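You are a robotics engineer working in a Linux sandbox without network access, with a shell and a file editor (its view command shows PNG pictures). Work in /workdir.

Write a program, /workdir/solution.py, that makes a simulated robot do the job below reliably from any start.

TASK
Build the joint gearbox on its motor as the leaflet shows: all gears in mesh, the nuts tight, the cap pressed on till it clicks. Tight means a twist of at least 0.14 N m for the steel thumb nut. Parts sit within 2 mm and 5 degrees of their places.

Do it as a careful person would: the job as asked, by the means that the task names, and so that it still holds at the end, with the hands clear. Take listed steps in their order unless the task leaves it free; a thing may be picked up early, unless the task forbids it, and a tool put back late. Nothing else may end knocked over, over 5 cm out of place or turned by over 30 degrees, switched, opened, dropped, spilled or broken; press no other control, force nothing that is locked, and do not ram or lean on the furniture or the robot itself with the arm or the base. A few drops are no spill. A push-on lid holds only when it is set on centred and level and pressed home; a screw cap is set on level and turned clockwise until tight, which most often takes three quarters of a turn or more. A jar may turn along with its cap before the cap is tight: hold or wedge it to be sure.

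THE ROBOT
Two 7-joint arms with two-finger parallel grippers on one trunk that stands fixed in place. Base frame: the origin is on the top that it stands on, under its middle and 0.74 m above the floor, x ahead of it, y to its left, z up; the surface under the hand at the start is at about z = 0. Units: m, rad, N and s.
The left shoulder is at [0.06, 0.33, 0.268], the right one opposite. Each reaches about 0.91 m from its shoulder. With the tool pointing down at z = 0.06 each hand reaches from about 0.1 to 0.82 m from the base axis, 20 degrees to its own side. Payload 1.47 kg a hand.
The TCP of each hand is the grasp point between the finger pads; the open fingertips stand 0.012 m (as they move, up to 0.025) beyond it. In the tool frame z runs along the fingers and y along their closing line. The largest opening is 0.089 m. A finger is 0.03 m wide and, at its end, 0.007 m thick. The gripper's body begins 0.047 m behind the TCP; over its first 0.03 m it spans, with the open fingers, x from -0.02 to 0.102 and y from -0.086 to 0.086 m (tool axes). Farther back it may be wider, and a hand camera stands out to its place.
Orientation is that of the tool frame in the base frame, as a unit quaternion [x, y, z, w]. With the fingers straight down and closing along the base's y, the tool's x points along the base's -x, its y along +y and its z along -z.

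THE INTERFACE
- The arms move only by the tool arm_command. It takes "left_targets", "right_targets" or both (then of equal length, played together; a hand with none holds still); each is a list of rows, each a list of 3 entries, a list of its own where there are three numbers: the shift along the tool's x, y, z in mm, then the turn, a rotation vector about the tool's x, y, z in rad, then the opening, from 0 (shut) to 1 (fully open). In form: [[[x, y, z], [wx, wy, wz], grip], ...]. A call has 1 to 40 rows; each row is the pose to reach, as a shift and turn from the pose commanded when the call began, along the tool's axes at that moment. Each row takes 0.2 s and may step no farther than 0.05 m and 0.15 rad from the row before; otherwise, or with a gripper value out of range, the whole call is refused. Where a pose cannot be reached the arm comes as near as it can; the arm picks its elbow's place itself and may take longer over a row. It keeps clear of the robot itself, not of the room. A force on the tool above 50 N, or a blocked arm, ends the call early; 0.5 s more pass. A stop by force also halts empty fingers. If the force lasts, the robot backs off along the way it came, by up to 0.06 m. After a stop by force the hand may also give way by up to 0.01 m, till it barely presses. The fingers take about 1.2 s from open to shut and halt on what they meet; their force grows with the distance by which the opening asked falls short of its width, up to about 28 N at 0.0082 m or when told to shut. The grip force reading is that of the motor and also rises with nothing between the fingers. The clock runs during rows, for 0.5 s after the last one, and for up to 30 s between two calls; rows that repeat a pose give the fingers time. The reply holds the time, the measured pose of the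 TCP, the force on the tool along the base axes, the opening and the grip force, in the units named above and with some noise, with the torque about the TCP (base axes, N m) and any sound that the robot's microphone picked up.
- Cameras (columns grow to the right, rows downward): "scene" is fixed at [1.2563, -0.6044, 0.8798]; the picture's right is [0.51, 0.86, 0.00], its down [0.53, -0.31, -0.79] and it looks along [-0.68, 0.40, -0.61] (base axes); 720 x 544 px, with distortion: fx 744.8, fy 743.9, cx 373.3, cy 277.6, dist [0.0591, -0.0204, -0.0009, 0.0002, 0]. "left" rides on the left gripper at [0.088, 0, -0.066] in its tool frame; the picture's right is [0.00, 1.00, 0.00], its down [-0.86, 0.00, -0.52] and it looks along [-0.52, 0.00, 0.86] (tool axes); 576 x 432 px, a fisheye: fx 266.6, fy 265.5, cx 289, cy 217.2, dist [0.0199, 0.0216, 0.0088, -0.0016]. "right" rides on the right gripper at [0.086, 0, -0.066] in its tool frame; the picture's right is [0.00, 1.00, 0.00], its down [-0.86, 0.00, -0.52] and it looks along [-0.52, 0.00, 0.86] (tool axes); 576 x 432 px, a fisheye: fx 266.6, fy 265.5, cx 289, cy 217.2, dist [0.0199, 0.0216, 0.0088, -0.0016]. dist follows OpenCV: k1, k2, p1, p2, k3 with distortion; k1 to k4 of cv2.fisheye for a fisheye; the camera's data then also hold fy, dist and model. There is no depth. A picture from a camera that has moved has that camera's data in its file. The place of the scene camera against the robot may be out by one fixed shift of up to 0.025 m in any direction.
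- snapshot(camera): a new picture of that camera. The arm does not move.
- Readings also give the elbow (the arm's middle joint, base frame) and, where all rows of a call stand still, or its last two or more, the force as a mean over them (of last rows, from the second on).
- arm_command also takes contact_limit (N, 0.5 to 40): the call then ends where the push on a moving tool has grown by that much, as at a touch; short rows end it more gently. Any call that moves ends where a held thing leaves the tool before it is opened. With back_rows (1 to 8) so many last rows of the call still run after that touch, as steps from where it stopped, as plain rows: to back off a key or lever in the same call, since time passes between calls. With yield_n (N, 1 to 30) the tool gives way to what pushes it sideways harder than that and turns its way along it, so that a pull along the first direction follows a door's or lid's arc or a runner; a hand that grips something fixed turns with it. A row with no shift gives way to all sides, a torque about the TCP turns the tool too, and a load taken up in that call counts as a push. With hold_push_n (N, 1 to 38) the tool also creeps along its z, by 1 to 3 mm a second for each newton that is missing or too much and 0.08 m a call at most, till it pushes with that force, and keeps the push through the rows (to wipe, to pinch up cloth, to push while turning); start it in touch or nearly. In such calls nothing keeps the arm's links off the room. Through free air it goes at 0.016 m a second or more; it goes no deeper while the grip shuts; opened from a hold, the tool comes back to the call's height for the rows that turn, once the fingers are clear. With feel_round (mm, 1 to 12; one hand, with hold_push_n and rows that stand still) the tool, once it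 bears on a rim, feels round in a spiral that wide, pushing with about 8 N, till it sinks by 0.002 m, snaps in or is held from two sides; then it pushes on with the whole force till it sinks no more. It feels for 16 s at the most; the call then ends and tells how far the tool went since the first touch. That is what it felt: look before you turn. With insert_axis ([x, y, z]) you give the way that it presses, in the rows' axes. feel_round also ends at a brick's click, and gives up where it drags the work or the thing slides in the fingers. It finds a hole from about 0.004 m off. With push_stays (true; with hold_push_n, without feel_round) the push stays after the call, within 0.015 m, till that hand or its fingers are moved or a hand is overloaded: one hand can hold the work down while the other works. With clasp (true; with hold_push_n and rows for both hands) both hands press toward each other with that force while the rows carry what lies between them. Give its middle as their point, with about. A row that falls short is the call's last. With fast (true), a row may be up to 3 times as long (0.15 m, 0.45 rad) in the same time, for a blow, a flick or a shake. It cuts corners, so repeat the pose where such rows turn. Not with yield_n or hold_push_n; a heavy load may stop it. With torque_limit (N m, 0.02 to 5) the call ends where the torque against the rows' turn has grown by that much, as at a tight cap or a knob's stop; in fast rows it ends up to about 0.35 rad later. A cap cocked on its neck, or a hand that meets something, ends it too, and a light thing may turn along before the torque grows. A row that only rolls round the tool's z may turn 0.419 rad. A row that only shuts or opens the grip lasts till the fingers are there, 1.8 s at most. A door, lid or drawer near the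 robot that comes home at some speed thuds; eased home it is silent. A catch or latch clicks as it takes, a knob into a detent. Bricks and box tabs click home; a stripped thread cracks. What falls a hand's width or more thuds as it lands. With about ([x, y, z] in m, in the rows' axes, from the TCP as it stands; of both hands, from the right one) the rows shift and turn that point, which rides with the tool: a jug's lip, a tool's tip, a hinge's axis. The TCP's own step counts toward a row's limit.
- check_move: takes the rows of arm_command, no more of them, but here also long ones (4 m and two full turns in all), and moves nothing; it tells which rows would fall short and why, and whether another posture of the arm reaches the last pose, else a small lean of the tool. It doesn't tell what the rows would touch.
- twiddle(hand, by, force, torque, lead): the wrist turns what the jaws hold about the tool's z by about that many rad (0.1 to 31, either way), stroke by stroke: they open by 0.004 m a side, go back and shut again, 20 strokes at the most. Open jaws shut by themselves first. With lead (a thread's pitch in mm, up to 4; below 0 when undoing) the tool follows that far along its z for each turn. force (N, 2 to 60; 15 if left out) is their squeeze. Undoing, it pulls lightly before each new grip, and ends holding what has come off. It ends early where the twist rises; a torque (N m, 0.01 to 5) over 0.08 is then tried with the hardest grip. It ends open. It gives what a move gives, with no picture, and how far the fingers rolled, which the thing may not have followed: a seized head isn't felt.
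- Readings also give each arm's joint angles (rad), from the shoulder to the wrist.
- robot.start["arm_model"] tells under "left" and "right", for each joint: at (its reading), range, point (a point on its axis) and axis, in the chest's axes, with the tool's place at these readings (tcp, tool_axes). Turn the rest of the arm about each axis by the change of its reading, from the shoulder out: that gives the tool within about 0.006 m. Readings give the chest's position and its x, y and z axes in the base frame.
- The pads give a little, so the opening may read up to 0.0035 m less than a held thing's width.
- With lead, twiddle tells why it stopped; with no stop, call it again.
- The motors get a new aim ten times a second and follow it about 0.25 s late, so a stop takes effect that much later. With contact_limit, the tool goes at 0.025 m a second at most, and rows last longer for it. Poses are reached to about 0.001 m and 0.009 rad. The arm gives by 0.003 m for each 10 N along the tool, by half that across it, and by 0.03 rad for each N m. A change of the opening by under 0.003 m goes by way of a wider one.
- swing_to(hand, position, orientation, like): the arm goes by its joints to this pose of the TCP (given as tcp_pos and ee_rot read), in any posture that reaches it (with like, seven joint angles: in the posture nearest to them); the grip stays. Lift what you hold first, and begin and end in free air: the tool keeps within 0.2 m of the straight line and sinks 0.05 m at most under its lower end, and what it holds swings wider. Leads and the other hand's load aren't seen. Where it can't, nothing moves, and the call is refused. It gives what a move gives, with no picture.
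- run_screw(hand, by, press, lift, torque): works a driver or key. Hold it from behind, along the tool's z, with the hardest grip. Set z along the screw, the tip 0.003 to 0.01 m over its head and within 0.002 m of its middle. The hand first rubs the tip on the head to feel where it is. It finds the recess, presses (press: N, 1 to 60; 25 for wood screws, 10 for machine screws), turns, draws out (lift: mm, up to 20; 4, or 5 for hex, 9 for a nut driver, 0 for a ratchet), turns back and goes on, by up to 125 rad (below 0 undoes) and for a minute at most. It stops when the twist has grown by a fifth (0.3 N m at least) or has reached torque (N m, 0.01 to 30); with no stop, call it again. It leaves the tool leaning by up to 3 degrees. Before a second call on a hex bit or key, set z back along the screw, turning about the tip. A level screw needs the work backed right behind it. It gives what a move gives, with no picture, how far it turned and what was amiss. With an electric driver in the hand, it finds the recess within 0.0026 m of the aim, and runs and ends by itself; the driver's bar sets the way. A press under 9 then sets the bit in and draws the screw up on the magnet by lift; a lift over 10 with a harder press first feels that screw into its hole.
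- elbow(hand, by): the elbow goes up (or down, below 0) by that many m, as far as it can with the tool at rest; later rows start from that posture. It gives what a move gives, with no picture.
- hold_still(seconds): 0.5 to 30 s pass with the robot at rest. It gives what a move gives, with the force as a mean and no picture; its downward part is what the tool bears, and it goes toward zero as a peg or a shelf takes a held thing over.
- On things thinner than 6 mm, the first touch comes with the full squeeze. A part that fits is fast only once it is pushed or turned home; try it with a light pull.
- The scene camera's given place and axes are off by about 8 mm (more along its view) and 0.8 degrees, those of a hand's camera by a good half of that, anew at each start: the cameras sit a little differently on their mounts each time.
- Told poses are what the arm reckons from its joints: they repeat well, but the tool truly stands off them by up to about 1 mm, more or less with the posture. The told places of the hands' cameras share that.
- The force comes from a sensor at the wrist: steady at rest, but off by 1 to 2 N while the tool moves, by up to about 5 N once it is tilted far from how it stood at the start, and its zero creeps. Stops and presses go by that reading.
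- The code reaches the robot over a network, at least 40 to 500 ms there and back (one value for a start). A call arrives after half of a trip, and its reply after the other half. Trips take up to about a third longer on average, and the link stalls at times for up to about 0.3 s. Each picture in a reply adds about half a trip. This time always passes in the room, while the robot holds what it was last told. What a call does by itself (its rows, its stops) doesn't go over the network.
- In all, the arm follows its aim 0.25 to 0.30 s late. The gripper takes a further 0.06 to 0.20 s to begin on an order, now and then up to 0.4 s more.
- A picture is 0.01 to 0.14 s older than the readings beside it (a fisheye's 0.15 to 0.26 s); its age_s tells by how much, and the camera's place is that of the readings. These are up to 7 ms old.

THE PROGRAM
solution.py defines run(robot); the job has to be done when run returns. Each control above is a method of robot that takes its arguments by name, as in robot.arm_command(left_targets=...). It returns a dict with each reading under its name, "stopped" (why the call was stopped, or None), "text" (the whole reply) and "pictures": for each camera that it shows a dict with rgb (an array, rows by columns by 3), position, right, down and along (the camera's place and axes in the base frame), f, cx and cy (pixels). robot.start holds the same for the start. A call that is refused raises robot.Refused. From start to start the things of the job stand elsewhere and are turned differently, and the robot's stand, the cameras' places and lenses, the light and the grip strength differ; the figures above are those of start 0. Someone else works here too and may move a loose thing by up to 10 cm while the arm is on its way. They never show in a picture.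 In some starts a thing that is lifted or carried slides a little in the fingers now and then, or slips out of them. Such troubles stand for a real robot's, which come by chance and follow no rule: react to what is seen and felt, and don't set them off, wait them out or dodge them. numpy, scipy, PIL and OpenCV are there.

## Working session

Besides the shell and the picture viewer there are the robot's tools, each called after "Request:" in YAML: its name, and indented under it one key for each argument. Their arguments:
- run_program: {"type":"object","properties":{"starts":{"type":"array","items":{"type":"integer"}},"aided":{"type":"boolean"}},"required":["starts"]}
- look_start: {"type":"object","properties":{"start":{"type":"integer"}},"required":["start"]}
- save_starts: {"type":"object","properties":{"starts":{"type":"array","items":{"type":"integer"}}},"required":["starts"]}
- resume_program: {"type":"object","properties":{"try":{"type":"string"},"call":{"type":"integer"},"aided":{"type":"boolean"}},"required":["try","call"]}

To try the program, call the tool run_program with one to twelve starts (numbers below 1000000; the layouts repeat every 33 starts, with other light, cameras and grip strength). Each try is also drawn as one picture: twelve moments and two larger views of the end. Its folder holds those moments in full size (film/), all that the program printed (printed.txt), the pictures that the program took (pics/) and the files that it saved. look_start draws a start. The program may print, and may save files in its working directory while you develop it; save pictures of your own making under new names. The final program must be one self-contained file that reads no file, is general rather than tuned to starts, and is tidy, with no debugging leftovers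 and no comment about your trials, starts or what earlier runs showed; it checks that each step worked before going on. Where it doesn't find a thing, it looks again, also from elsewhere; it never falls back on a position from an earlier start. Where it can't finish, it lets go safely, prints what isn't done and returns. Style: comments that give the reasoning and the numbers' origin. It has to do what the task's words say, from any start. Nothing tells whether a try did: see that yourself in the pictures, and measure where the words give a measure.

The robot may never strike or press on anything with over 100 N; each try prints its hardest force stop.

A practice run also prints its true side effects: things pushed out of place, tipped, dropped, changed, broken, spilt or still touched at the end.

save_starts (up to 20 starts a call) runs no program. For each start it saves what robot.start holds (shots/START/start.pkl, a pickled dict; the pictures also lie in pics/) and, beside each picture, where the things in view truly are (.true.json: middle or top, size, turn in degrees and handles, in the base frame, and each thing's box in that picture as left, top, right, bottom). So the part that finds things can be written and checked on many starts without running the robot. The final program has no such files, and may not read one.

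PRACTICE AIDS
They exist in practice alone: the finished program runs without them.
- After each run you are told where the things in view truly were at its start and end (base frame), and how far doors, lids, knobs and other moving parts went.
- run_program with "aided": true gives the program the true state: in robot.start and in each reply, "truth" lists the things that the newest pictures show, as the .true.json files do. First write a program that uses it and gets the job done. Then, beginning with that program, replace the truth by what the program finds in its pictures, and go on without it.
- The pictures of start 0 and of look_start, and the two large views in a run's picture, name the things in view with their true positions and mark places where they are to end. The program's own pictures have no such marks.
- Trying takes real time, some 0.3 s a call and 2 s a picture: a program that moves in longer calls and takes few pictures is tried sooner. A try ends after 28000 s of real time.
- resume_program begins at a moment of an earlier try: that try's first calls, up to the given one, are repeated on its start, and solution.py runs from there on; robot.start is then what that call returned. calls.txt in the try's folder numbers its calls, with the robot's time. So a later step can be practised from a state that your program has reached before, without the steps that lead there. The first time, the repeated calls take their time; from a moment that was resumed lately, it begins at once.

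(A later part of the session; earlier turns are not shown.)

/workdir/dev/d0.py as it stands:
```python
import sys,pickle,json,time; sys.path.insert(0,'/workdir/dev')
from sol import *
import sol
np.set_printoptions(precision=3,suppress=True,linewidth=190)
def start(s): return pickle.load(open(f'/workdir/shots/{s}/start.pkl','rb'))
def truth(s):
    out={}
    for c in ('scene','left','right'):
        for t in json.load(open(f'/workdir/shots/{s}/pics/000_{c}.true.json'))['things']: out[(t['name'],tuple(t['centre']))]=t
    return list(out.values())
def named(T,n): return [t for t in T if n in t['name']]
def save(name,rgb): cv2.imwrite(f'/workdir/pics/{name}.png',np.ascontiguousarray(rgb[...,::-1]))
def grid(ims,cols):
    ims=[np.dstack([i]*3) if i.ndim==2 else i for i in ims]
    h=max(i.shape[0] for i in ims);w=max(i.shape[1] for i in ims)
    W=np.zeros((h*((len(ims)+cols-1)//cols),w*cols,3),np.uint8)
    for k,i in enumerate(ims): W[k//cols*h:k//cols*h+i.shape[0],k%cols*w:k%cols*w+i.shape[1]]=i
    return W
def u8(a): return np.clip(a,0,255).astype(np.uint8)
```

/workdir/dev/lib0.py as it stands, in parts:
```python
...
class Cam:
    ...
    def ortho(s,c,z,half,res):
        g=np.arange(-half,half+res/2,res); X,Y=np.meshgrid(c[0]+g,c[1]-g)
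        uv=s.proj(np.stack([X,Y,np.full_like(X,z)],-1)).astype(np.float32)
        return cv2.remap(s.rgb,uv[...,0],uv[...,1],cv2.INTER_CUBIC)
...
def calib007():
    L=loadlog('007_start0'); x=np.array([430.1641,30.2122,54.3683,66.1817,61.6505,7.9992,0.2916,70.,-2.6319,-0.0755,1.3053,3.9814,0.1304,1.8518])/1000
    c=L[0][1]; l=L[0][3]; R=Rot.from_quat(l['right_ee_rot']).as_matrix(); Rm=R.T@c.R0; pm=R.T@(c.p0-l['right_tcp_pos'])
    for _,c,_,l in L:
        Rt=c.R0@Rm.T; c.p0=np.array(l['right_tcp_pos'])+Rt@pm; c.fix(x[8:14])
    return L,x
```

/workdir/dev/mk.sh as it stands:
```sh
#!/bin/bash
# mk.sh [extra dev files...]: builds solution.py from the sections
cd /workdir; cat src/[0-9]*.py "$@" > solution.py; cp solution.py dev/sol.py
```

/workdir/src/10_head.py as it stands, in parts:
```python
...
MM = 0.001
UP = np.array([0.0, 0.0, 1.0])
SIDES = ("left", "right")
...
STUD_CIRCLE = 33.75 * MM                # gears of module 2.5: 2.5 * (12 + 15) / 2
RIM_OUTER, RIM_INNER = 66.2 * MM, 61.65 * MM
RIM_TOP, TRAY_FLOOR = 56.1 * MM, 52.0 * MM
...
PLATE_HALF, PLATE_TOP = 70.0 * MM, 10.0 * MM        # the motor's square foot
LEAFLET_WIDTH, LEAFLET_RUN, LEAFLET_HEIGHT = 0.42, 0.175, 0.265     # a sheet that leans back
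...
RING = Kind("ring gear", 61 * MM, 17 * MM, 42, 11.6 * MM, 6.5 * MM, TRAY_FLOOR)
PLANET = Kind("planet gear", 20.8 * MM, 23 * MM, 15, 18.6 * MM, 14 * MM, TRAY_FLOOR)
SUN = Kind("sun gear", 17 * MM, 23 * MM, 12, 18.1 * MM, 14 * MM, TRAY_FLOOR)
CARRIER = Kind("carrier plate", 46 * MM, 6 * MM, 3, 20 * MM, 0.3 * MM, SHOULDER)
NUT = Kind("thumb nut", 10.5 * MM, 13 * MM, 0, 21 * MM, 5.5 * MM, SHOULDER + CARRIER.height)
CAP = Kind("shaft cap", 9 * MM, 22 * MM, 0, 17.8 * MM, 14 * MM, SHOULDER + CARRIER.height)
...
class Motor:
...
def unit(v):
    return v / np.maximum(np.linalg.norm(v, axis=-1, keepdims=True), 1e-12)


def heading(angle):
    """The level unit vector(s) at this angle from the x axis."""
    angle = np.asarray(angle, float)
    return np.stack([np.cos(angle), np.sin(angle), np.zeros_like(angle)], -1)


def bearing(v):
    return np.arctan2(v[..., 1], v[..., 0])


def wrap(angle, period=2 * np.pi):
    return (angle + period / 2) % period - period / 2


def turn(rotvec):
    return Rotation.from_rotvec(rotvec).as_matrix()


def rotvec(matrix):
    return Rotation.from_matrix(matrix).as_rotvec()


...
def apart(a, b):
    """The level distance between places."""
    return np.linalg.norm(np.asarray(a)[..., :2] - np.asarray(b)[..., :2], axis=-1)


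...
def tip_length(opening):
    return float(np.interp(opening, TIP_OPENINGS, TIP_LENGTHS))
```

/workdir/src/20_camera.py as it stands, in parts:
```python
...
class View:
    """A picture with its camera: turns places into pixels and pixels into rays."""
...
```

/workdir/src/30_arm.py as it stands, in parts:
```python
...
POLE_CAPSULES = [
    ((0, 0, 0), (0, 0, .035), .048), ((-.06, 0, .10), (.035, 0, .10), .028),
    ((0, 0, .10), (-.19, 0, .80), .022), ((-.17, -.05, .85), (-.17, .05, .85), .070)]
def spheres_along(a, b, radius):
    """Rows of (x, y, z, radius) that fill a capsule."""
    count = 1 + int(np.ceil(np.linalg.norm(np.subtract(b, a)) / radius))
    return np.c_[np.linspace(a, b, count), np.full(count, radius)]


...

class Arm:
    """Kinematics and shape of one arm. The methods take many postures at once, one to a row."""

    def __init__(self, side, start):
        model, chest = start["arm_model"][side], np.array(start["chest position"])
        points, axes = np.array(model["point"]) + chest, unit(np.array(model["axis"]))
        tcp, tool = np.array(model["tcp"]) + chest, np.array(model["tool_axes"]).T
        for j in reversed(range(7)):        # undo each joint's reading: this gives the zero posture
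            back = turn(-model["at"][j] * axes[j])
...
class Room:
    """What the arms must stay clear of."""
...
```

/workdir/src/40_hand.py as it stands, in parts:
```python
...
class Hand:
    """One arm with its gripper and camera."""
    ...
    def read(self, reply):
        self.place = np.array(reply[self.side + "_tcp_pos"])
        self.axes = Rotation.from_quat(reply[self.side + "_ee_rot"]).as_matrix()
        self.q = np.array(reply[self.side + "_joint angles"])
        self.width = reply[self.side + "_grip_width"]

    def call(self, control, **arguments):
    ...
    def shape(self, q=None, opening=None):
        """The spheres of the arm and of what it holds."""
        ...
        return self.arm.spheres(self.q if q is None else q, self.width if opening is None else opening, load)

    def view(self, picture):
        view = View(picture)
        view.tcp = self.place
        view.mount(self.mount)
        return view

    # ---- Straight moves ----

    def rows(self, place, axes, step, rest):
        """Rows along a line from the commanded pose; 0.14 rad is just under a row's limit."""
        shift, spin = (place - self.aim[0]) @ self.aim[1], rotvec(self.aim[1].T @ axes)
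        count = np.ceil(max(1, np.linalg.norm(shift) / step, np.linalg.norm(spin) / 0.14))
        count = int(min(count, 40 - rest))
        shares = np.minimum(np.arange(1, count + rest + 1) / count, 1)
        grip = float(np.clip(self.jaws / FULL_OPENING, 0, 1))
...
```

View /workdir/pics/v2.png

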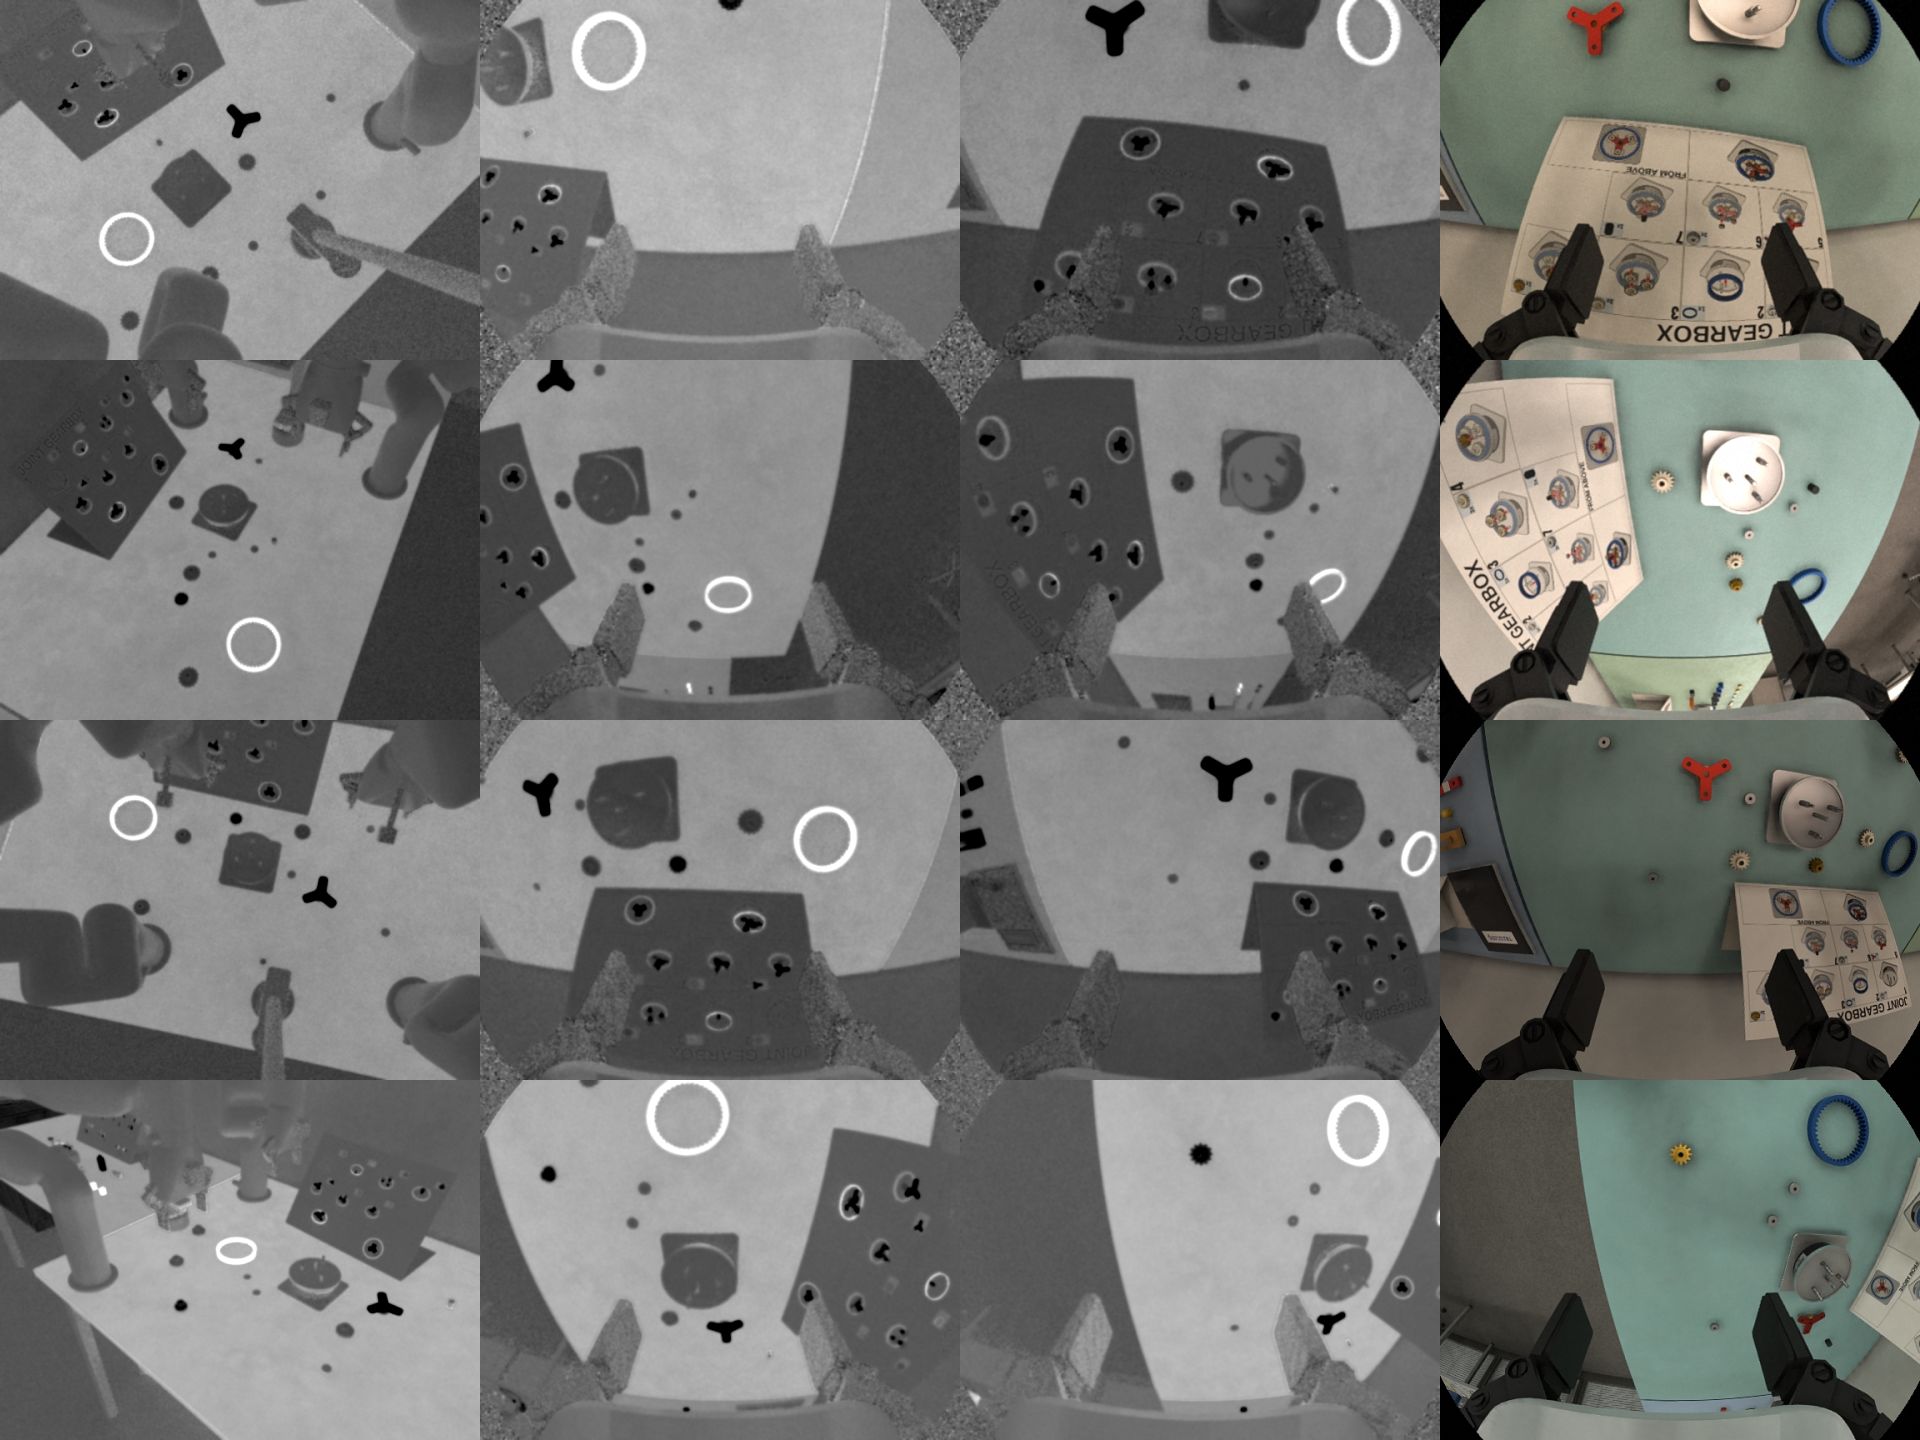

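```bash
cd /workdir/dev; cat > v5.py <<'E'
from d0 import *
R={}
for s in range(37):
    d=start(s)
    for c in ('scene','left','right'):
        v=View(d['pictures'][c]); L=np.log(cv2.GaussianBlur(v.rgb.astype(np.float32),(0,0),.7)+8)
        f=np.dstack([L[...,1]-L[...,0],L[...,2]-L[...,1],L.mean(-1)])
        for t in json.load(open(f'/workdir/shots/{s}/pics/000_{c}.true.json'))['things']:
            if 'box' not in t or any(k in t['name'] for k in('motor','leaflet')): continue
            x0,y0,x1,y1=t['box']
            if min(x0,y0)<8 or x1>f.shape[1]-8 or y1>f.shape[0]-8 or x1-x0<9: continue
            big=f[y0-6:y1+6,x0-6:x1+6]; edge=np.r_[big[0],big[-1],big[:,0],big[:,-1]]; bg=np.median(edge,0)
            if edge[:,0].std()>.03: continue
            P=f[y0:y1,x0:x1].reshape(-1,3)-bg; w=np.linalg.norm(P*[1,1,.3 if 'cap' in t['name'] else 0],axis=1)
            R.setdefault(t['name'],[]).append(np.median(P[w>np.percentile(w,75 if 'ring' in t['name'] or 'carrier' in t['name'] else 55)],0))
for k,a in R.items(): print(k,len(a),*np.percentile(a,[0,3,50,97,100],axis=0).T.round(2))
from lib0 import calib007
Lg,x=calib007(); ims=[]
T=truth(0)
for i,n,c,z,h in((10,'planet',None,.012,.025),(13,'sun',None,.012,.025),(16,'nut',None,.013,.025),(22,'ring',None,.017,.066),(25,'block',None,.02,.05),(29,'planet',None,.012,.025)):
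    cam=Lg[i][1]; c=min((t['centre'] for t in named(T,n)),key=lambda c:apart(c,cam.p))
    im=cam.ortho(c,z,h,h/250); ims.append(u8(im*1.3))
save('v2',grid(ims,3))
E
python v5.py
```

```text
ring gear 58 [0.26 0.27 0.32 0.49 0.55] [0.44 0.44 0.5  0.55 0.56] [-1.29 -1.15 -0.81 -0.39 -0.27]
planet gear 210 [-0.26 -0.26 -0.24 -0.22 -0.2 ] [-0.12 -0.11 -0.1  -0.08 -0.08] [-0.4  -0.15  0.06  0.23  0.27]
sun gear 77 [-0.47 -0.46 -0.43 -0.35 -0.27] [-1.03 -0.99 -0.86 -0.76 -0.57] [-1.1  -1.08 -0.83 -0.14  0.25]
carrier plate 62 [-1.36 -1.34 -1.3  -1.17 -1.13] [-0.24 -0.24 -0.2  -0.15 -0.15] [-1.2  -1.17 -0.97 -0.67 -0.44]
steel thumb nut 225 [-0.23 -0.22 -0.19 -0.11 -0.08] [-0.02 -0.01  0.01  0.03  0.04] [-0.44 -0.39 -0.1   0.41  0.51]
shaft cap 69 [-0.2  -0.2  -0.08 -0.02 -0.01] [-0.02 -0.01  0.02  0.04  0.04] [-1.5  -1.37 -1.04 -0.77 -0.7 ]
```

View /workdir/pics/v2.png

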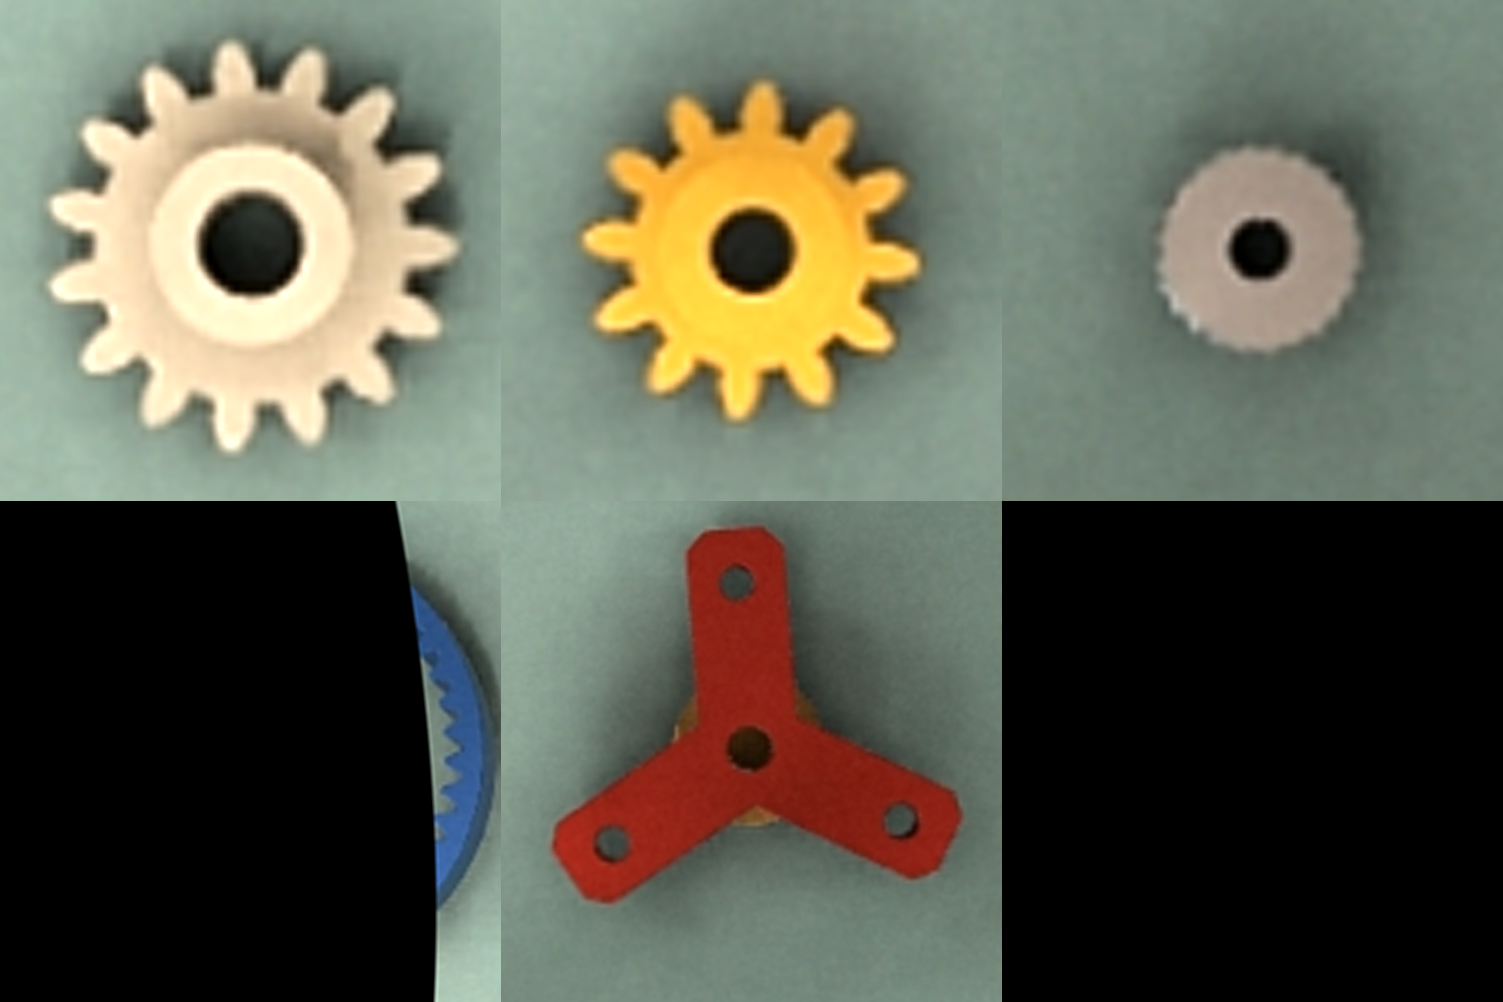

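```bash
cd /workdir; cat > src/20_camera.py <<'E'
# ============================================= Pictures =============================================

class View:
    """A picture with its camera: turns places into pixels and pixels into rays."""

    def __init__(self, picture):
        self.rgb = picture["rgb"]
        self.place = np.array(picture["position"], float)
        self.axes = turn(rotvec(np.c_[picture["right"], picture["down"], picture["along"]]))
        self.focal = np.array([picture["f"], picture.get("fy", picture["f"])])
        self.centre = np.array([picture["cx"], picture["cy"]])
        self.fisheye = picture.get("model") == "fisheye"
        k = np.array(picture.get("dist", np.zeros(5)), float)
        self.lens = np.r_[(k if self.fisheye else k[[0, 1, 4]])[::-1], 1.0]     # p1, p2: under 1 px
        self.told_axes, self.tcp = self.axes, None
        self.grid = np.dstack(np.meshgrid(*map(np.arange, self.rgb.shape[1::-1]))).astype(np.float32)
        off_axis = np.linalg.norm((self.grid - self.centre) / self.focal, axis=-1)
        self.known = off_axis < 1.08        # a fisheye's corners are black beyond that
        self.maps = None

    def mount(self, mount):
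        """Puts a hand camera where `mount` has it: its offset from the TCP, then its small turn."""
        self.place = self.tcp + self.told_axes @ mount[:3]
        self.axes = self.told_axes @ turn(mount[3:])

    def pixels(self, points):
        local = (points - self.place) @ self.axes
        across = np.hypot(local[..., 0], local[..., 1]) + 1e-12
        slope = np.minimum(np.arctan2(across, local[..., 2]), 1.4 if self.fisheye else 0.85)
        slope = slope if self.fisheye else np.tan(slope)
        scale = slope * np.polyval(self.lens, slope ** 2) / across
        return local[..., :2] * scale[..., None] * self.focal + self.centre

    def rays(self, pixels):
        flat = (pixels - self.centre) / self.focal
        slope = bent = np.linalg.norm(flat, axis=-1, keepdims=True) + 1e-12
        for _ in range(8):
            slope = bent / np.polyval(self.lens, slope ** 2)
        slope = slope if self.fisheye else np.arctan(slope)
        return np.concatenate([flat / bent * np.sin(slope), np.cos(slope)], -1) @ self.axes.T

    def on_level(self, pixels, z):
        """Where the pixels' rays come down to height z; far away for those that never do."""
        rays = self.rays(pixels)
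        return self.place + rays * ((self.place[2] - z) / np.maximum(-rays[..., 2:], 1e-3))

    def sample(self, image, points):
        """The float image's values at the places; NaN outside the picture."""
        pixels = self.pixels(points)
        count = pixels.size // 2
        table = np.resize(pixels.astype(np.float32), (count // 1024 + 1, 1024, 2))  # remap limits a side
        values = cv2.remap(image, table, None, cv2.INTER_LINEAR, borderValue=(np.nan,) * 4)
        return values.reshape(-1, *image.shape[2:])[:count].reshape(pixels.shape[:-1] + image.shape[2:])

    def cover(self, corners):
        """The pixels that a convex solid covers. Its edges are walked, as a fisheye bends them."""
        shares = np.linspace(0, 1, 7)[:, None, None, None]
        pixels = self.pixels(corners + shares * (corners[:, None] - corners)).reshape(-1, 2)
        mask = np.zeros(self.known.shape, np.uint8)
        return cv2.fillConvexPoly(mask, cv2.convexHull(pixels.round().astype(np.int32)), 1) > 0

    def hide_spheres(self, centres, radii):
        """Marks what lies behind these spheres as unknown. Every fourth pixel is fine enough."""
        offsets = centres - self.place
        distances = np.linalg.norm(offsets, axis=1)
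        limits = np.sqrt(np.maximum(distances ** 2 - radii ** 2, 0))
        hidden = (self.rays(self.grid[2::4, 2::4]) @ offsets.T > limits).any(-1).astype(np.uint8)
        self.known &= cv2.resize(hidden, self.known.shape[::-1], interpolation=cv2.INTER_NEAREST) == 0

    def read_colours(self):
        """Makes maps from 0 to 1 of each kind's colour, NaN where the view is blocked.

        All colours are log ratios taken against the table's in the same picture, so that light and
        colour cast drop out. Against it (green over red, blue over green, brightness) the parts
        measure: ring (+.32, +.50), carrier (-1.3, -.20), sun (-.43, -.86), planet (-.24, -.10),
        anything grey (-.20, 0), cap (-.08, 0, -1.0)."""
        logs = np.log(cv2.GaussianBlur(self.rgb.astype(np.float32), (0, 0), 0.7) + 8)
        colour = np.dstack([logs[..., 1] - logs[..., 0], logs[..., 2] - logs[..., 1], logs.mean(-1)])
        lit = colour[self.known & (colour[..., 2] > np.log(45))][::7]
        lit = lit[np.abs(lit[:, 1] - np.median(lit[:, 1])) < 0.15]
        table = np.percentile(lit[:, 0], 90)            # the table is the greenest large surface
        for _ in range(6):
            table = np.median(lit[np.abs(lit[:, 0] - table) < 0.06, 0])
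        table = np.median(lit[np.abs(lit[:, 0] - table) < 0.06], 0)
        # Sheen and shadows vary over the table, so each pixel is compared with the table around it.
        plain = self.known & (np.abs(colour - table) < (0.1, 0.12, 0.9)).all(-1)
        blur = [cv2.GaussianBlur(image[::4, ::4].astype(np.float32), (0, 0), 9)
                for image in (colour * plain[..., None], plain)]
        around = (blur[0] + 0.01 * table) / (blur[1][..., None] + 0.01)
        green, blue, bright = np.moveaxis(colour - cv2.resize(around, self.known.shape[::-1]), -1, 0)

        def ramp(value, start, end):
            return np.clip((value - start) / (end - start), 0, 1)

        maps = {RING: ramp(blue, 0.1, 0.4), CARRIER: ramp(green, -0.55, -0.95), SUN: ramp(blue, -0.2, -0.6),
                PLANET: ramp(green + blue, -0.05, -0.35), NUT: ramp(green, -0.03, -0.17),
                CAP: ramp(bright, -0.3, -0.9) * ramp(np.abs(blue), 0.3, 0.15) * ramp(green, -0.6, -0.4),
                "bright": bright}
        maps["thing"] = np.maximum(maps[NUT], maps[RING])
        self.maps = {key: np.where(self.known, image, np.nan).astype(np.float32) for key, image in maps.items()}
        return self


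E
cat > src/50_vision.py <<'E'
# ========================================= Matching outlines =========================================
# An outline is an array of edge points in the thing's own axes. A row holds x, y, the outward normal,
# the direction in which its wall faces, and the wall's lower and upper height: a wall that faces
# the camera shows its lower edge against the background, any other its upper edge.
# A pose is (x, y, z, turn about z, tilt about x, tilt about y).

def circle(radius, low, high, count=48, hole=False, middle=(0, 0)):
    spokes = heading(np.arange(count) * 2 * np.pi / count)[:, :2]
    normals = -spokes if hole else spokes
    return np.c_[middle + radius * spokes, normals, normals, np.tile([low, high], (count, 1))]


def edge(a, b, low, high, count):
    """A straight edge with the thing on its left."""
    normal = unit(np.array([b[1] - a[1], a[0] - b[0]], float))
    return np.c_[np.linspace(a, b, count), np.tile([*normal, *normal, low, high], (count, 1))]


def around(piece, count):
    """The piece repeated evenly round the z axis."""
    turns = turn(np.outer(np.arange(count) * 2 * np.pi / count, UP))[:, :2, :2]
    return np.vstack([np.c_[(piece[:, :6].reshape(-1, 2) @ t.T).reshape(-1, 6), piece[:, 6:]] for t in turns])


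def tooth(base, base_width, tip, tip_width, low, high):
    """Both flanks and the tip of a tooth along the x axis, between two radii (all in mm)."""
    way = np.sign(tip - base)
    corners = np.array([(base, -way * base_width / 2), (tip, -way * tip_width / 2),
                        (tip, way * tip_width / 2), (base, way * base_width / 2)]) * MM
    piece = np.vstack([edge(*corners[:2], low * MM, high * MM, 3), edge(*corners[2:], low * MM, high * MM, 3)])
    piece[:, 4:6] = way, 0
    return piece


def outlines():
    """For each kind, pairs of (map, outline): silhouettes in its own colour, holes by darkness."""
    ring_tooth = tooth(54.5, 5.2, 51.5, 2.6, 0, 16)
    carrier_arm = np.vstack([edge(*np.multiply(ends, MM), 0, CARRIER.height, count) for ends, count in (
        (((14, -10), (39, -10)), 8), (((44.5, -4), (44.5, 4)), 4), (((39, 10), (14, 10)), 8))]
        + [circle(3.65 * MM, 1 * MM, CARRIER.height, 8, True, (STUD_CIRCLE, 0))])
    return {
        RING: [(RING, circle(60.8 * MM, 0, RING.height, 126)), (RING, around(ring_tooth, 84).reshape(84, -1, 8)[1::2].reshape(-1, 8))],
        PLANET: [(PLANET, around(tooth(17.0, 3.8, 19.6, 2.5, 0, 12), 15)),
                 ("bright", circle(5.2 * MM, PLANET.height, PLANET.height, 32, True))],
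        SUN: [(SUN, around(tooth(13.3, 3.4, 16.0, 2.4, 0, 12), 12)),
              ("bright", circle(4.2 * MM, SUN.height, SUN.height, 24, True))],
        CARRIER: [(CARRIER, around(carrier_arm, 3))],
        NUT: [(NUT, circle(10.2 * MM, 5 * MM, NUT.height)),
              ("bright", circle(3.1 * MM, NUT.height, NUT.height, 20, True))],
        CAP: [(CAP, circle(8.9 * MM, 0, CAP.height))]}


OUTLINES = outlines()
SHIFTS, SPIN = np.eye(6)[:3], np.eye(6)[3]      # directions in which to vary a pose


def placed(view, outline, poses):
    """The outline's points and normals in the base frame, for each pose."""
    axes = turn(np.c_[poses[:, 4:], np.zeros(len(poses))]) @ turn(np.outer(poses[:, 3], UP))
    points, normals, facing = (outline[:, i:i + 2] @ axes[:, :, :2].transpose(0, 2, 1) for i in (0, 2, 4))
    points = points + poses[:, None, :3]
    heights = np.where(((view.place - points) * facing).sum(-1) > 0, outline[:, 6], outline[:, 7])
    return points + heights[..., None] * axes[:, None, :, 2], normals


def contrast(view, key, outline, poses, reach):
    """How much higher the map is just inside than just outside each point, from -1 to 1."""
    points, normals = placed(view, outline, poses)
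    inside, outside_ = view.sample(view.maps[key], np.array([points - reach * normals, points + reach * normals]))
    return np.tanh(2 * (inside - outside_)) if key == "bright" else inside - outside_


def search(score, pose, moves, counts):
    """The best pose on a grid of so many moves each way, then on ever finer small grids.
    `score` takes poses and the grid's relative fineness."""
    moves = np.array(moves)
    wide = np.array(list(itertools.product(*[range(-count, count + 1) for count in counts])))
    poses = pose + wide @ moves
    pose = poses[np.argmax(np.concatenate([score(some, 1.0) for some in np.array_split(poses, 1 + len(poses) // 2000)]))]
    near = np.array(list(itertools.product((0, -1, 1), repeat=len(moves)))) @ moves
    for fineness in 0.5 ** np.arange(1, 6):
        for _ in range(6):
            best = np.argmax(score(pose + fineness * near, fineness))
            pose = pose + fineness * near[best]
            if best == 0:
                break
    return pose


def match(views, pieces, pose, moves, counts, coarse, fine):
    """Fits an outline to the views. Contrast is taken `coarse` apart at first and `fine` at last.
    Returns the pose, the mean contrast of the points in view, and their share of all points."""
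    def contrasts(poses, reach):
        return np.hstack([contrast(view, key, outline, poses, reach) for view in views for key, outline in pieces])

    def score(poses, fineness):
        reach = max(fine, coarse * fineness)        # two reaches give a peak in place of a plateau
        return np.nansum(contrasts(poses, reach), 1) + np.nansum(contrasts(poses, reach / 2), 1)

    pose = search(score, np.array(pose, float), moves, counts)
    values = contrasts(pose[None], 1.5 * fine)
    seen = np.isfinite(values)
    return pose, np.nansum(values) / max(seen.sum(), 1), seen.mean()


# ========================================== Finding things ==========================================

PLATE_OUTLINE = around(edge((PLATE_HALF, -0.055), (PLATE_HALF, 0.055), 0, PLATE_TOP, 14), 4)
MOTOR_PIECES = [("thing", PLATE_OUTLINE), ("thing", circle(RIM_OUTER, RIM_TOP, RIM_TOP))]


def leaflet_outline():
    """The leaflet's lower edge and sides; it leans along x from the middle of its lower edge."""
    half = LEAFLET_WIDTH / 2
    sides = [edge((LEAFLET_RUN, half), (0.01, half), 0, 0, 24), edge((0.01, -half), (LEAFLET_RUN, -half), 0, 0, 24)]
    for side in sides:
        side[:, 6:] = side[:, :1] * LEAFLET_HEIGHT / LEAFLET_RUN
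    return np.vstack([edge((0, half), (0, -half), 0, 0, 40)] + sides)


def find_motor(views):
    """The place where all views show something of the motor's size with bare table round it."""
    spokes = heading(np.arange(12) * np.pi / 6)
    body = np.vstack([r * spokes + UP * z for r, z in ((0.02, RIM_TOP), (0.05, RIM_TOP), (0.055, PLATE_TOP))])
    places = np.array(list(itertools.product(np.arange(0.1, 0.85, 0.01), np.arange(-0.6, 0.6, 0.01), [0.0])))
    score = 0
    for view in views:
        inside = view.sample(view.maps[NUT] - view.maps[CARRIER], places[:, None] + body)
        beside = view.sample(view.maps[NUT], places[:, None] + 0.125 * np.vstack([spokes, spokes @ turn(UP * 0.26)]))
        score = score + 2 * np.nan_to_num(inside - 0.8).mean(1) + np.nan_to_num(0.5 - beside).mean(1)
    return places[np.argmax(score)]


def fit_motor(views, middle):
    pose, quality, _ = match(views, MOTOR_PIECES, [*middle, 0, 0, 0], [*SHIFTS[:2] * 0.008, SPIN * np.pi / 16],
                             (4, 4, 4), 0.016, 0.004)
    return Motor(pose[:3], pose[3]), quality


def fit_leaflet(views, motor):
    """The leaflet stands within half a metre of the motor and roughly faces it."""
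    pieces = [(NUT, leaflet_outline())]
    fits = []
    for angle in motor.square + np.arange(4) * np.pi / 2:
        moves = [np.r_[heading(angle + a), 0, 0, 0] * 0.02 for a in (0, np.pi / 2)] + [SPIN * 0.1]
        pose, quality, share = match(views, pieces, [*motor.middle + 0.19 * heading(angle), angle, 0, 0],
                                     moves, (5, 9, 4), 0.035, 0.006)
        fits.append((quality * share, angle, pose))
    quality, angle, pose = max(fits, key=lambda fit: fit[0])
    return (pose[:3], heading(pose[3])), heading(angle), quality


def fit_wall(views, motor, toward):
    """The wall rises where the table ends behind the leaflet; the motor is set square to it."""
    line = edge((0, 0.7), (0, -0.7), 0, 0, 100)
    pose, quality, share = match(views, [(NUT, line)], [*motor.middle + 0.5 * toward, bearing(toward), 0, 0],
                                 [np.r_[toward, 0, 0, 0] * 0.01], (15,), 0.03, 0.008)
    return (toward, pose[:3] @ toward), quality * share


E
python - <<'E'
s=open('/workdir/src/40_hand.py').read()
a=s.index("    def view(self, picture):"); b=s.index("    # ---- Straight moves")
s=s[:a]+'''    def view(self, picture, own=True):
        """A picture of this hand's camera (or of the scene's), with the robot masked out of it."""
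        view = View(picture)
        centres, radii, links = (np.concatenate([a[0] if a.ndim > 1 else a for a in pair])
                                 for pair in zip(self.shape(), self.other.shape()))
        keep = np.ones(len(radii), bool)
        if own:
            view.tcp = self.place
            view.mount(self.mount)
            keep[:len(self.shape()[1])] = self.shape()[2] < 6
            for corners in finger_boxes(self.width):
                view.known &= ~view.cover(self.place + corners @ self.axes.T)
        pole = np.vstack([spheres_along(*capsule) for capsule in POLE_CAPSULES])
        view.hide_spheres(np.r_[centres[keep], pole[:, :3]], np.r_[radii[keep], pole[:, 3]] + 0.008)
        return view.read_colours()

    def look(self):
        """A fisheye's picture is up to 0.26 s old, so the arm rests before it."""
        self.call(self.robot.hold_still, seconds=0.5)
        return self.view(self.robot.snapshot(camera=self.side)["pictures"][self.side])

'''+s[b:]
open('/workdir/src/40_hand.py','w').write(s)
s=open('/workdir/src/30_arm.py').read()
s=s.replace('''class Arm:''','''def finger_boxes(opening):
    """Corners (tool axes) of boxes round what a hand's camera sees of it: blades, their thick
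    roots, the links and the body. Matched to its pictures."""
    half, tip = opening / 2, tip_length(opening)
    boxes = [((-.016, .016), (half - .0008, half + .0075), (tip - .05, tip + .001)),
             ((-.016, .016), (half, half + .013), (tip - .05, tip - .012)),
             ((-.016, .017), (half - .002, half + .023), (tip - .09, tip - .031)),
             ((-.016, .017), (half, .075), (-.07, tip - .046)), ((-.02, .03), (0, .075), (-.08, -.036))]
    corners = [np.array(list(itertools.product(*box))) for box in boxes]
    return corners + [box * [1, -1, 1] for box in corners]


class Arm:''')
open('/workdir/src/30_arm.py','w').write(s)
E
dev/mk.sh; cd dev; cat >> d0.py <<'E'
class Fake:
    class Refused(Exception): pass
    def __init__(s,d): s.start=d
def rig(d):
    room=Room(); r=Fake(d); H=[Hand(r,s,room) for s in SIDES]; H[0].other,H[1].other=H[1],H[0]; return room,H
def startviews(d,H): return [H[0].view(d['pictures']['scene'],False)]+[h.view(d['pictures'][h.side]) for h in H]
def overlay(v,pieces=(),pose=None,sc=1,box=None,gain=1.2,mask=True):
    im=v.rgb.astype(np.float32)*gain
    if mask: im[~v.known]=im[~v.known]*.6+[60,0,60]
    if box is None: box=(0,0,im.shape[1],im.shape[0])
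    im=u8(cv2.resize(im[box[1]:box[3],box[0]:box[2]],None,fx=sc,fy=sc,interpolation=cv2.INTER_CUBIC))
    for item in pieces:
        o=item[1]; p=item[2] if len(item)>2 else pose
        for u in (v.pixels(placed(v,o,np.array([p],float))[0][0])-box[:2]+.5)*sc-.5: cv2.circle(im,(int(round(u[0])),int(round(u[1]))),1,(0,255,0) if sc>1.5 else (255,255,0),-1)
    return im
E
cat > v6.py <<'E'
from d0 import *
ims=[]
for s in range(37):
    t0=time.time(); d=start(s); T=truth(s); room,H=rig(d); V=startviews(d,H)
    m=named(T,'motor')[0]; l=named(T,'leaflet')[0]; mc=np.array(m['centre'])*[1,1,0]
    c=find_motor(V); mo,q=fit_motor(V,c); (foot,back),tw,ql=fit_leaflet(V,mo); wall,qw=fit_wall(V,mo,tw)
    tb=heading(np.radians(l['yaw']+90)); tf=np.array(l['centre'])*[1,1,0]-tb*.0965
    print(s,'motor',np.round((c-mc)[:2]*1000),np.round((mo.middle-mc)[:2]*1000),'%.1f q%.2f'%(np.degrees(wrap(mo.square-np.radians(m['yaw']),np.pi/2)),q),'leaf',np.round([(foot-tf)@tb*1000,(foot-tf)@np.cross(UP,tb)*1000]),'%.1f q%.2f'%(np.degrees(wrap(bearing(back)-bearing(tb))),ql),'wall %.3f q%.2f'%(wall[1]-mc@tw,qw),'%.1fs'%(time.time()-t0))
    if s in (1,8):
        P=[(0,o,[*mo.middle,mo.square,0,0]) for k,o in MOTOR_PIECES]+[(0,leaflet_outline(),[*foot,bearing(back),0,0])]
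        ims+=[overlay(v,P) for v in V]
save('v2',grid(ims,3))
E
python v6.py
```

```text
0 motor [-10.  10.] [-0.  4.] -2.5 q0.41 leaf [ 1. -0.] 0.4 q0.37 wall 0.471 q0.07 1.1s
1 motor [14.  1.] [ 5. -2.] 0.7 q0.45 leaf [  1. -10.] -1.1 q0.49 wall 0.617 q0.02 1.0s
2 motor [-10.   0.] [3. 5.] 0.0 q0.48 leaf [6. 4.] -0.1 q0.49 wall 0.452 q0.07 1.0s
3 motor [10.  0.] [ 2. -3.] 0.0 q0.65 leaf [ 1. -5.] -0.7 q0.58 wall 0.445 q0.24 1.0s
4 motor [-10.   0.] [-3.  1.] 1.4 q0.53 leaf [0. 7.] -0.4 q0.40 wall 0.458 q0.09 1.1s
5 motor [-0. 10.] [ 2. -3.] 0.4 q0.49 leaf [2. 2.] 0.3 q0.51 wall 0.444 q0.13 1.0s
6 motor [-10.   0.] [-5.  1.] -0.7 q0.50 leaf [ 2. -3.] 0.1 q0.32 wall 0.564 q0.01 1.0s
7 motor [-4. 11.] [-1. -5.] 0.7 q0.38 leaf [ 4. -7.] -0.4 q0.35 wall 0.432 q0.12 1.1s
8 motor [10.  0.] [ 0. -2.] -0.4 q0.49 leaf [ 4. -5.] -0.2 q0.51 wall 0.449 q0.23 1.0s
9 motor [ -0. -10.] [ 1. -4.] -8.4 q0.45 leaf [-12.   9.] -0.1 q0.38 wall 0.361 q0.04 1.1s
10 motor [-0.  0.] [-5. -6.] -1.4 q0.43 leaf [1. 1.] 1.1 q0.38 wall 0.425 q0.04 1.1s
11 motor [-10.  10.] [-4. -3.] -1.8 q0.39 leaf [-2.  2.] 0.5 q0.38 wall 0.436 q0.12 1.1s
12 motor [-0. 10.] [-0.  2.] 0.4 q0.62 leaf [4. 9.] -0.3 q0.52 wall 0.459 q0.03 1.0s
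13 motor [ -0. -10.] [-2. -1.] 0.4 q0.43 leaf [ -4. -19.] 0.3 q0.31 wall 0.444 q0.11 1.1s
14 motor [-0.  0.] [-5.  4.] 3.5 q0.46 leaf [-3.  1.] -0.5 q0.43 wall 0.466 q0.09 1.0s
15 motor [7. 2.] [  9. -13.] 1.4 q0.45 leaf [ 7. -2.] -1.0 q0.53 wall 0.467 q0.12 1.0s
16 motor [10.  0.] [ 4. -2.] -0.4 q0.42 leaf [ 3. -4.] -0.4 q0.53 wall 0.450 q0.20 1.0s
17 motor [ -0. -10.] [-10.  -7.] 17.9 q0.23 leaf [ -2. -13.] -4.0 q0.25 wall 0.531 q0.03 1.1s
18 motor [ 7. -8.] [ 8. -7.] 2.5 q0.49 leaf [13. -3.] 0.1 q0.33 wall 0.473 q0.06 1.0s
19 motor [-10.  10.] [-3. -0.] -0.4 q0.39 leaf [6. 8.] -0.0 q0.27 wall 0.451 q0.07 1.0s
20 motor [-16.   1.] [-12.   7.] 1.4 q0.32 leaf [-12.  15.] -5.5 q0.31 wall 0.458 q0.05 1.1s
21 motor [-0. 10.] [-0.  1.] 1.8 q0.45 leaf [2. 8.] -0.6 q0.48 wall 0.445 q0.04 1.0s
22 motor [-10.  10.] [ 3. -0.] 0.0 q0.47 leaf [-1. -1.] -0.9 q0.41 wall 0.480 q0.04 1.1s
23 motor [-10.   0.] [-1.  4.] 0.0 q0.48 leaf [3. 3.] -0.1 q0.52 wall 0.451 q0.27 1.1s
24 motor [10.  0.] [ 5. -1.] -0.7 q0.47 leaf [-2.  2.] -0.8 q0.32 wall 0.459 q0.06 1.0s
25 motor [10.  0.] [ 2. -1.] 0.0 q0.64 leaf [ 2. -3.] 0.5 q0.55 wall 0.453 q0.12 1.1s
26 motor [ 10. -10.] [ 2. -1.] 1.1 q0.56 leaf [ 2. -2.] -0.5 q0.52 wall 0.459 q0.18 1.0s
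27 motor [10. 10.] [2. 5.] -0.7 q0.47 leaf [ 6. -9.] -0.6 q0.45 wall 0.452 q0.08 1.0s
28 motor [-0.  0.] [-7. -0.] 0.7 q0.44 leaf [-2.  5.] -0.0 q0.36 wall 0.468 q0.05 1.0s
29 motor [ -0. -10.] [ 2. -3.] 0.4 q0.35 leaf [-7.  7.] -3.0 q0.31 wall 0.499 q0.06 1.0s
30 motor [ -0. -10.] [-2. -5.] -0.7 q0.44 leaf [ 10. -13.] -0.0 q0.39 wall 0.446 q0.07 1.1s
31 motor [-0. 10.] [8. 7.] -0.4 q0.44 leaf [4. 1.] 0.1 q0.45 wall 0.561 q0.01 1.1s
32 motor [ 10. -10.] [2. 3.] -0.4 q0.41 leaf [4. 1.] -0.6 q0.34 wall 0.418 q0.01 1.1s
33 motor [-10.   0.] [-2. -2.] 0.4 q0.58 leaf [-5.  0.] 0.2 q0.55 wall 0.435 q0.05 1.1s
34 motor [4. 1.] [6. 2.] 0.4 q0.39 leaf [2. 0.] -0.9 q0.49 wall 0.444 q0.07 1.1s
35 motor [10.  0.] [1. 2.] 0.7 q0.38 leaf [  6. -21.] 1.6 q0.35 wall 0.447 q0.13 1.1s
36 motor [10.  0.] [7. 1.] 0.0 q0.50 leaf [-3.  4.] 0.4 q0.47 wall 0.458 q0.24 1.0s
```

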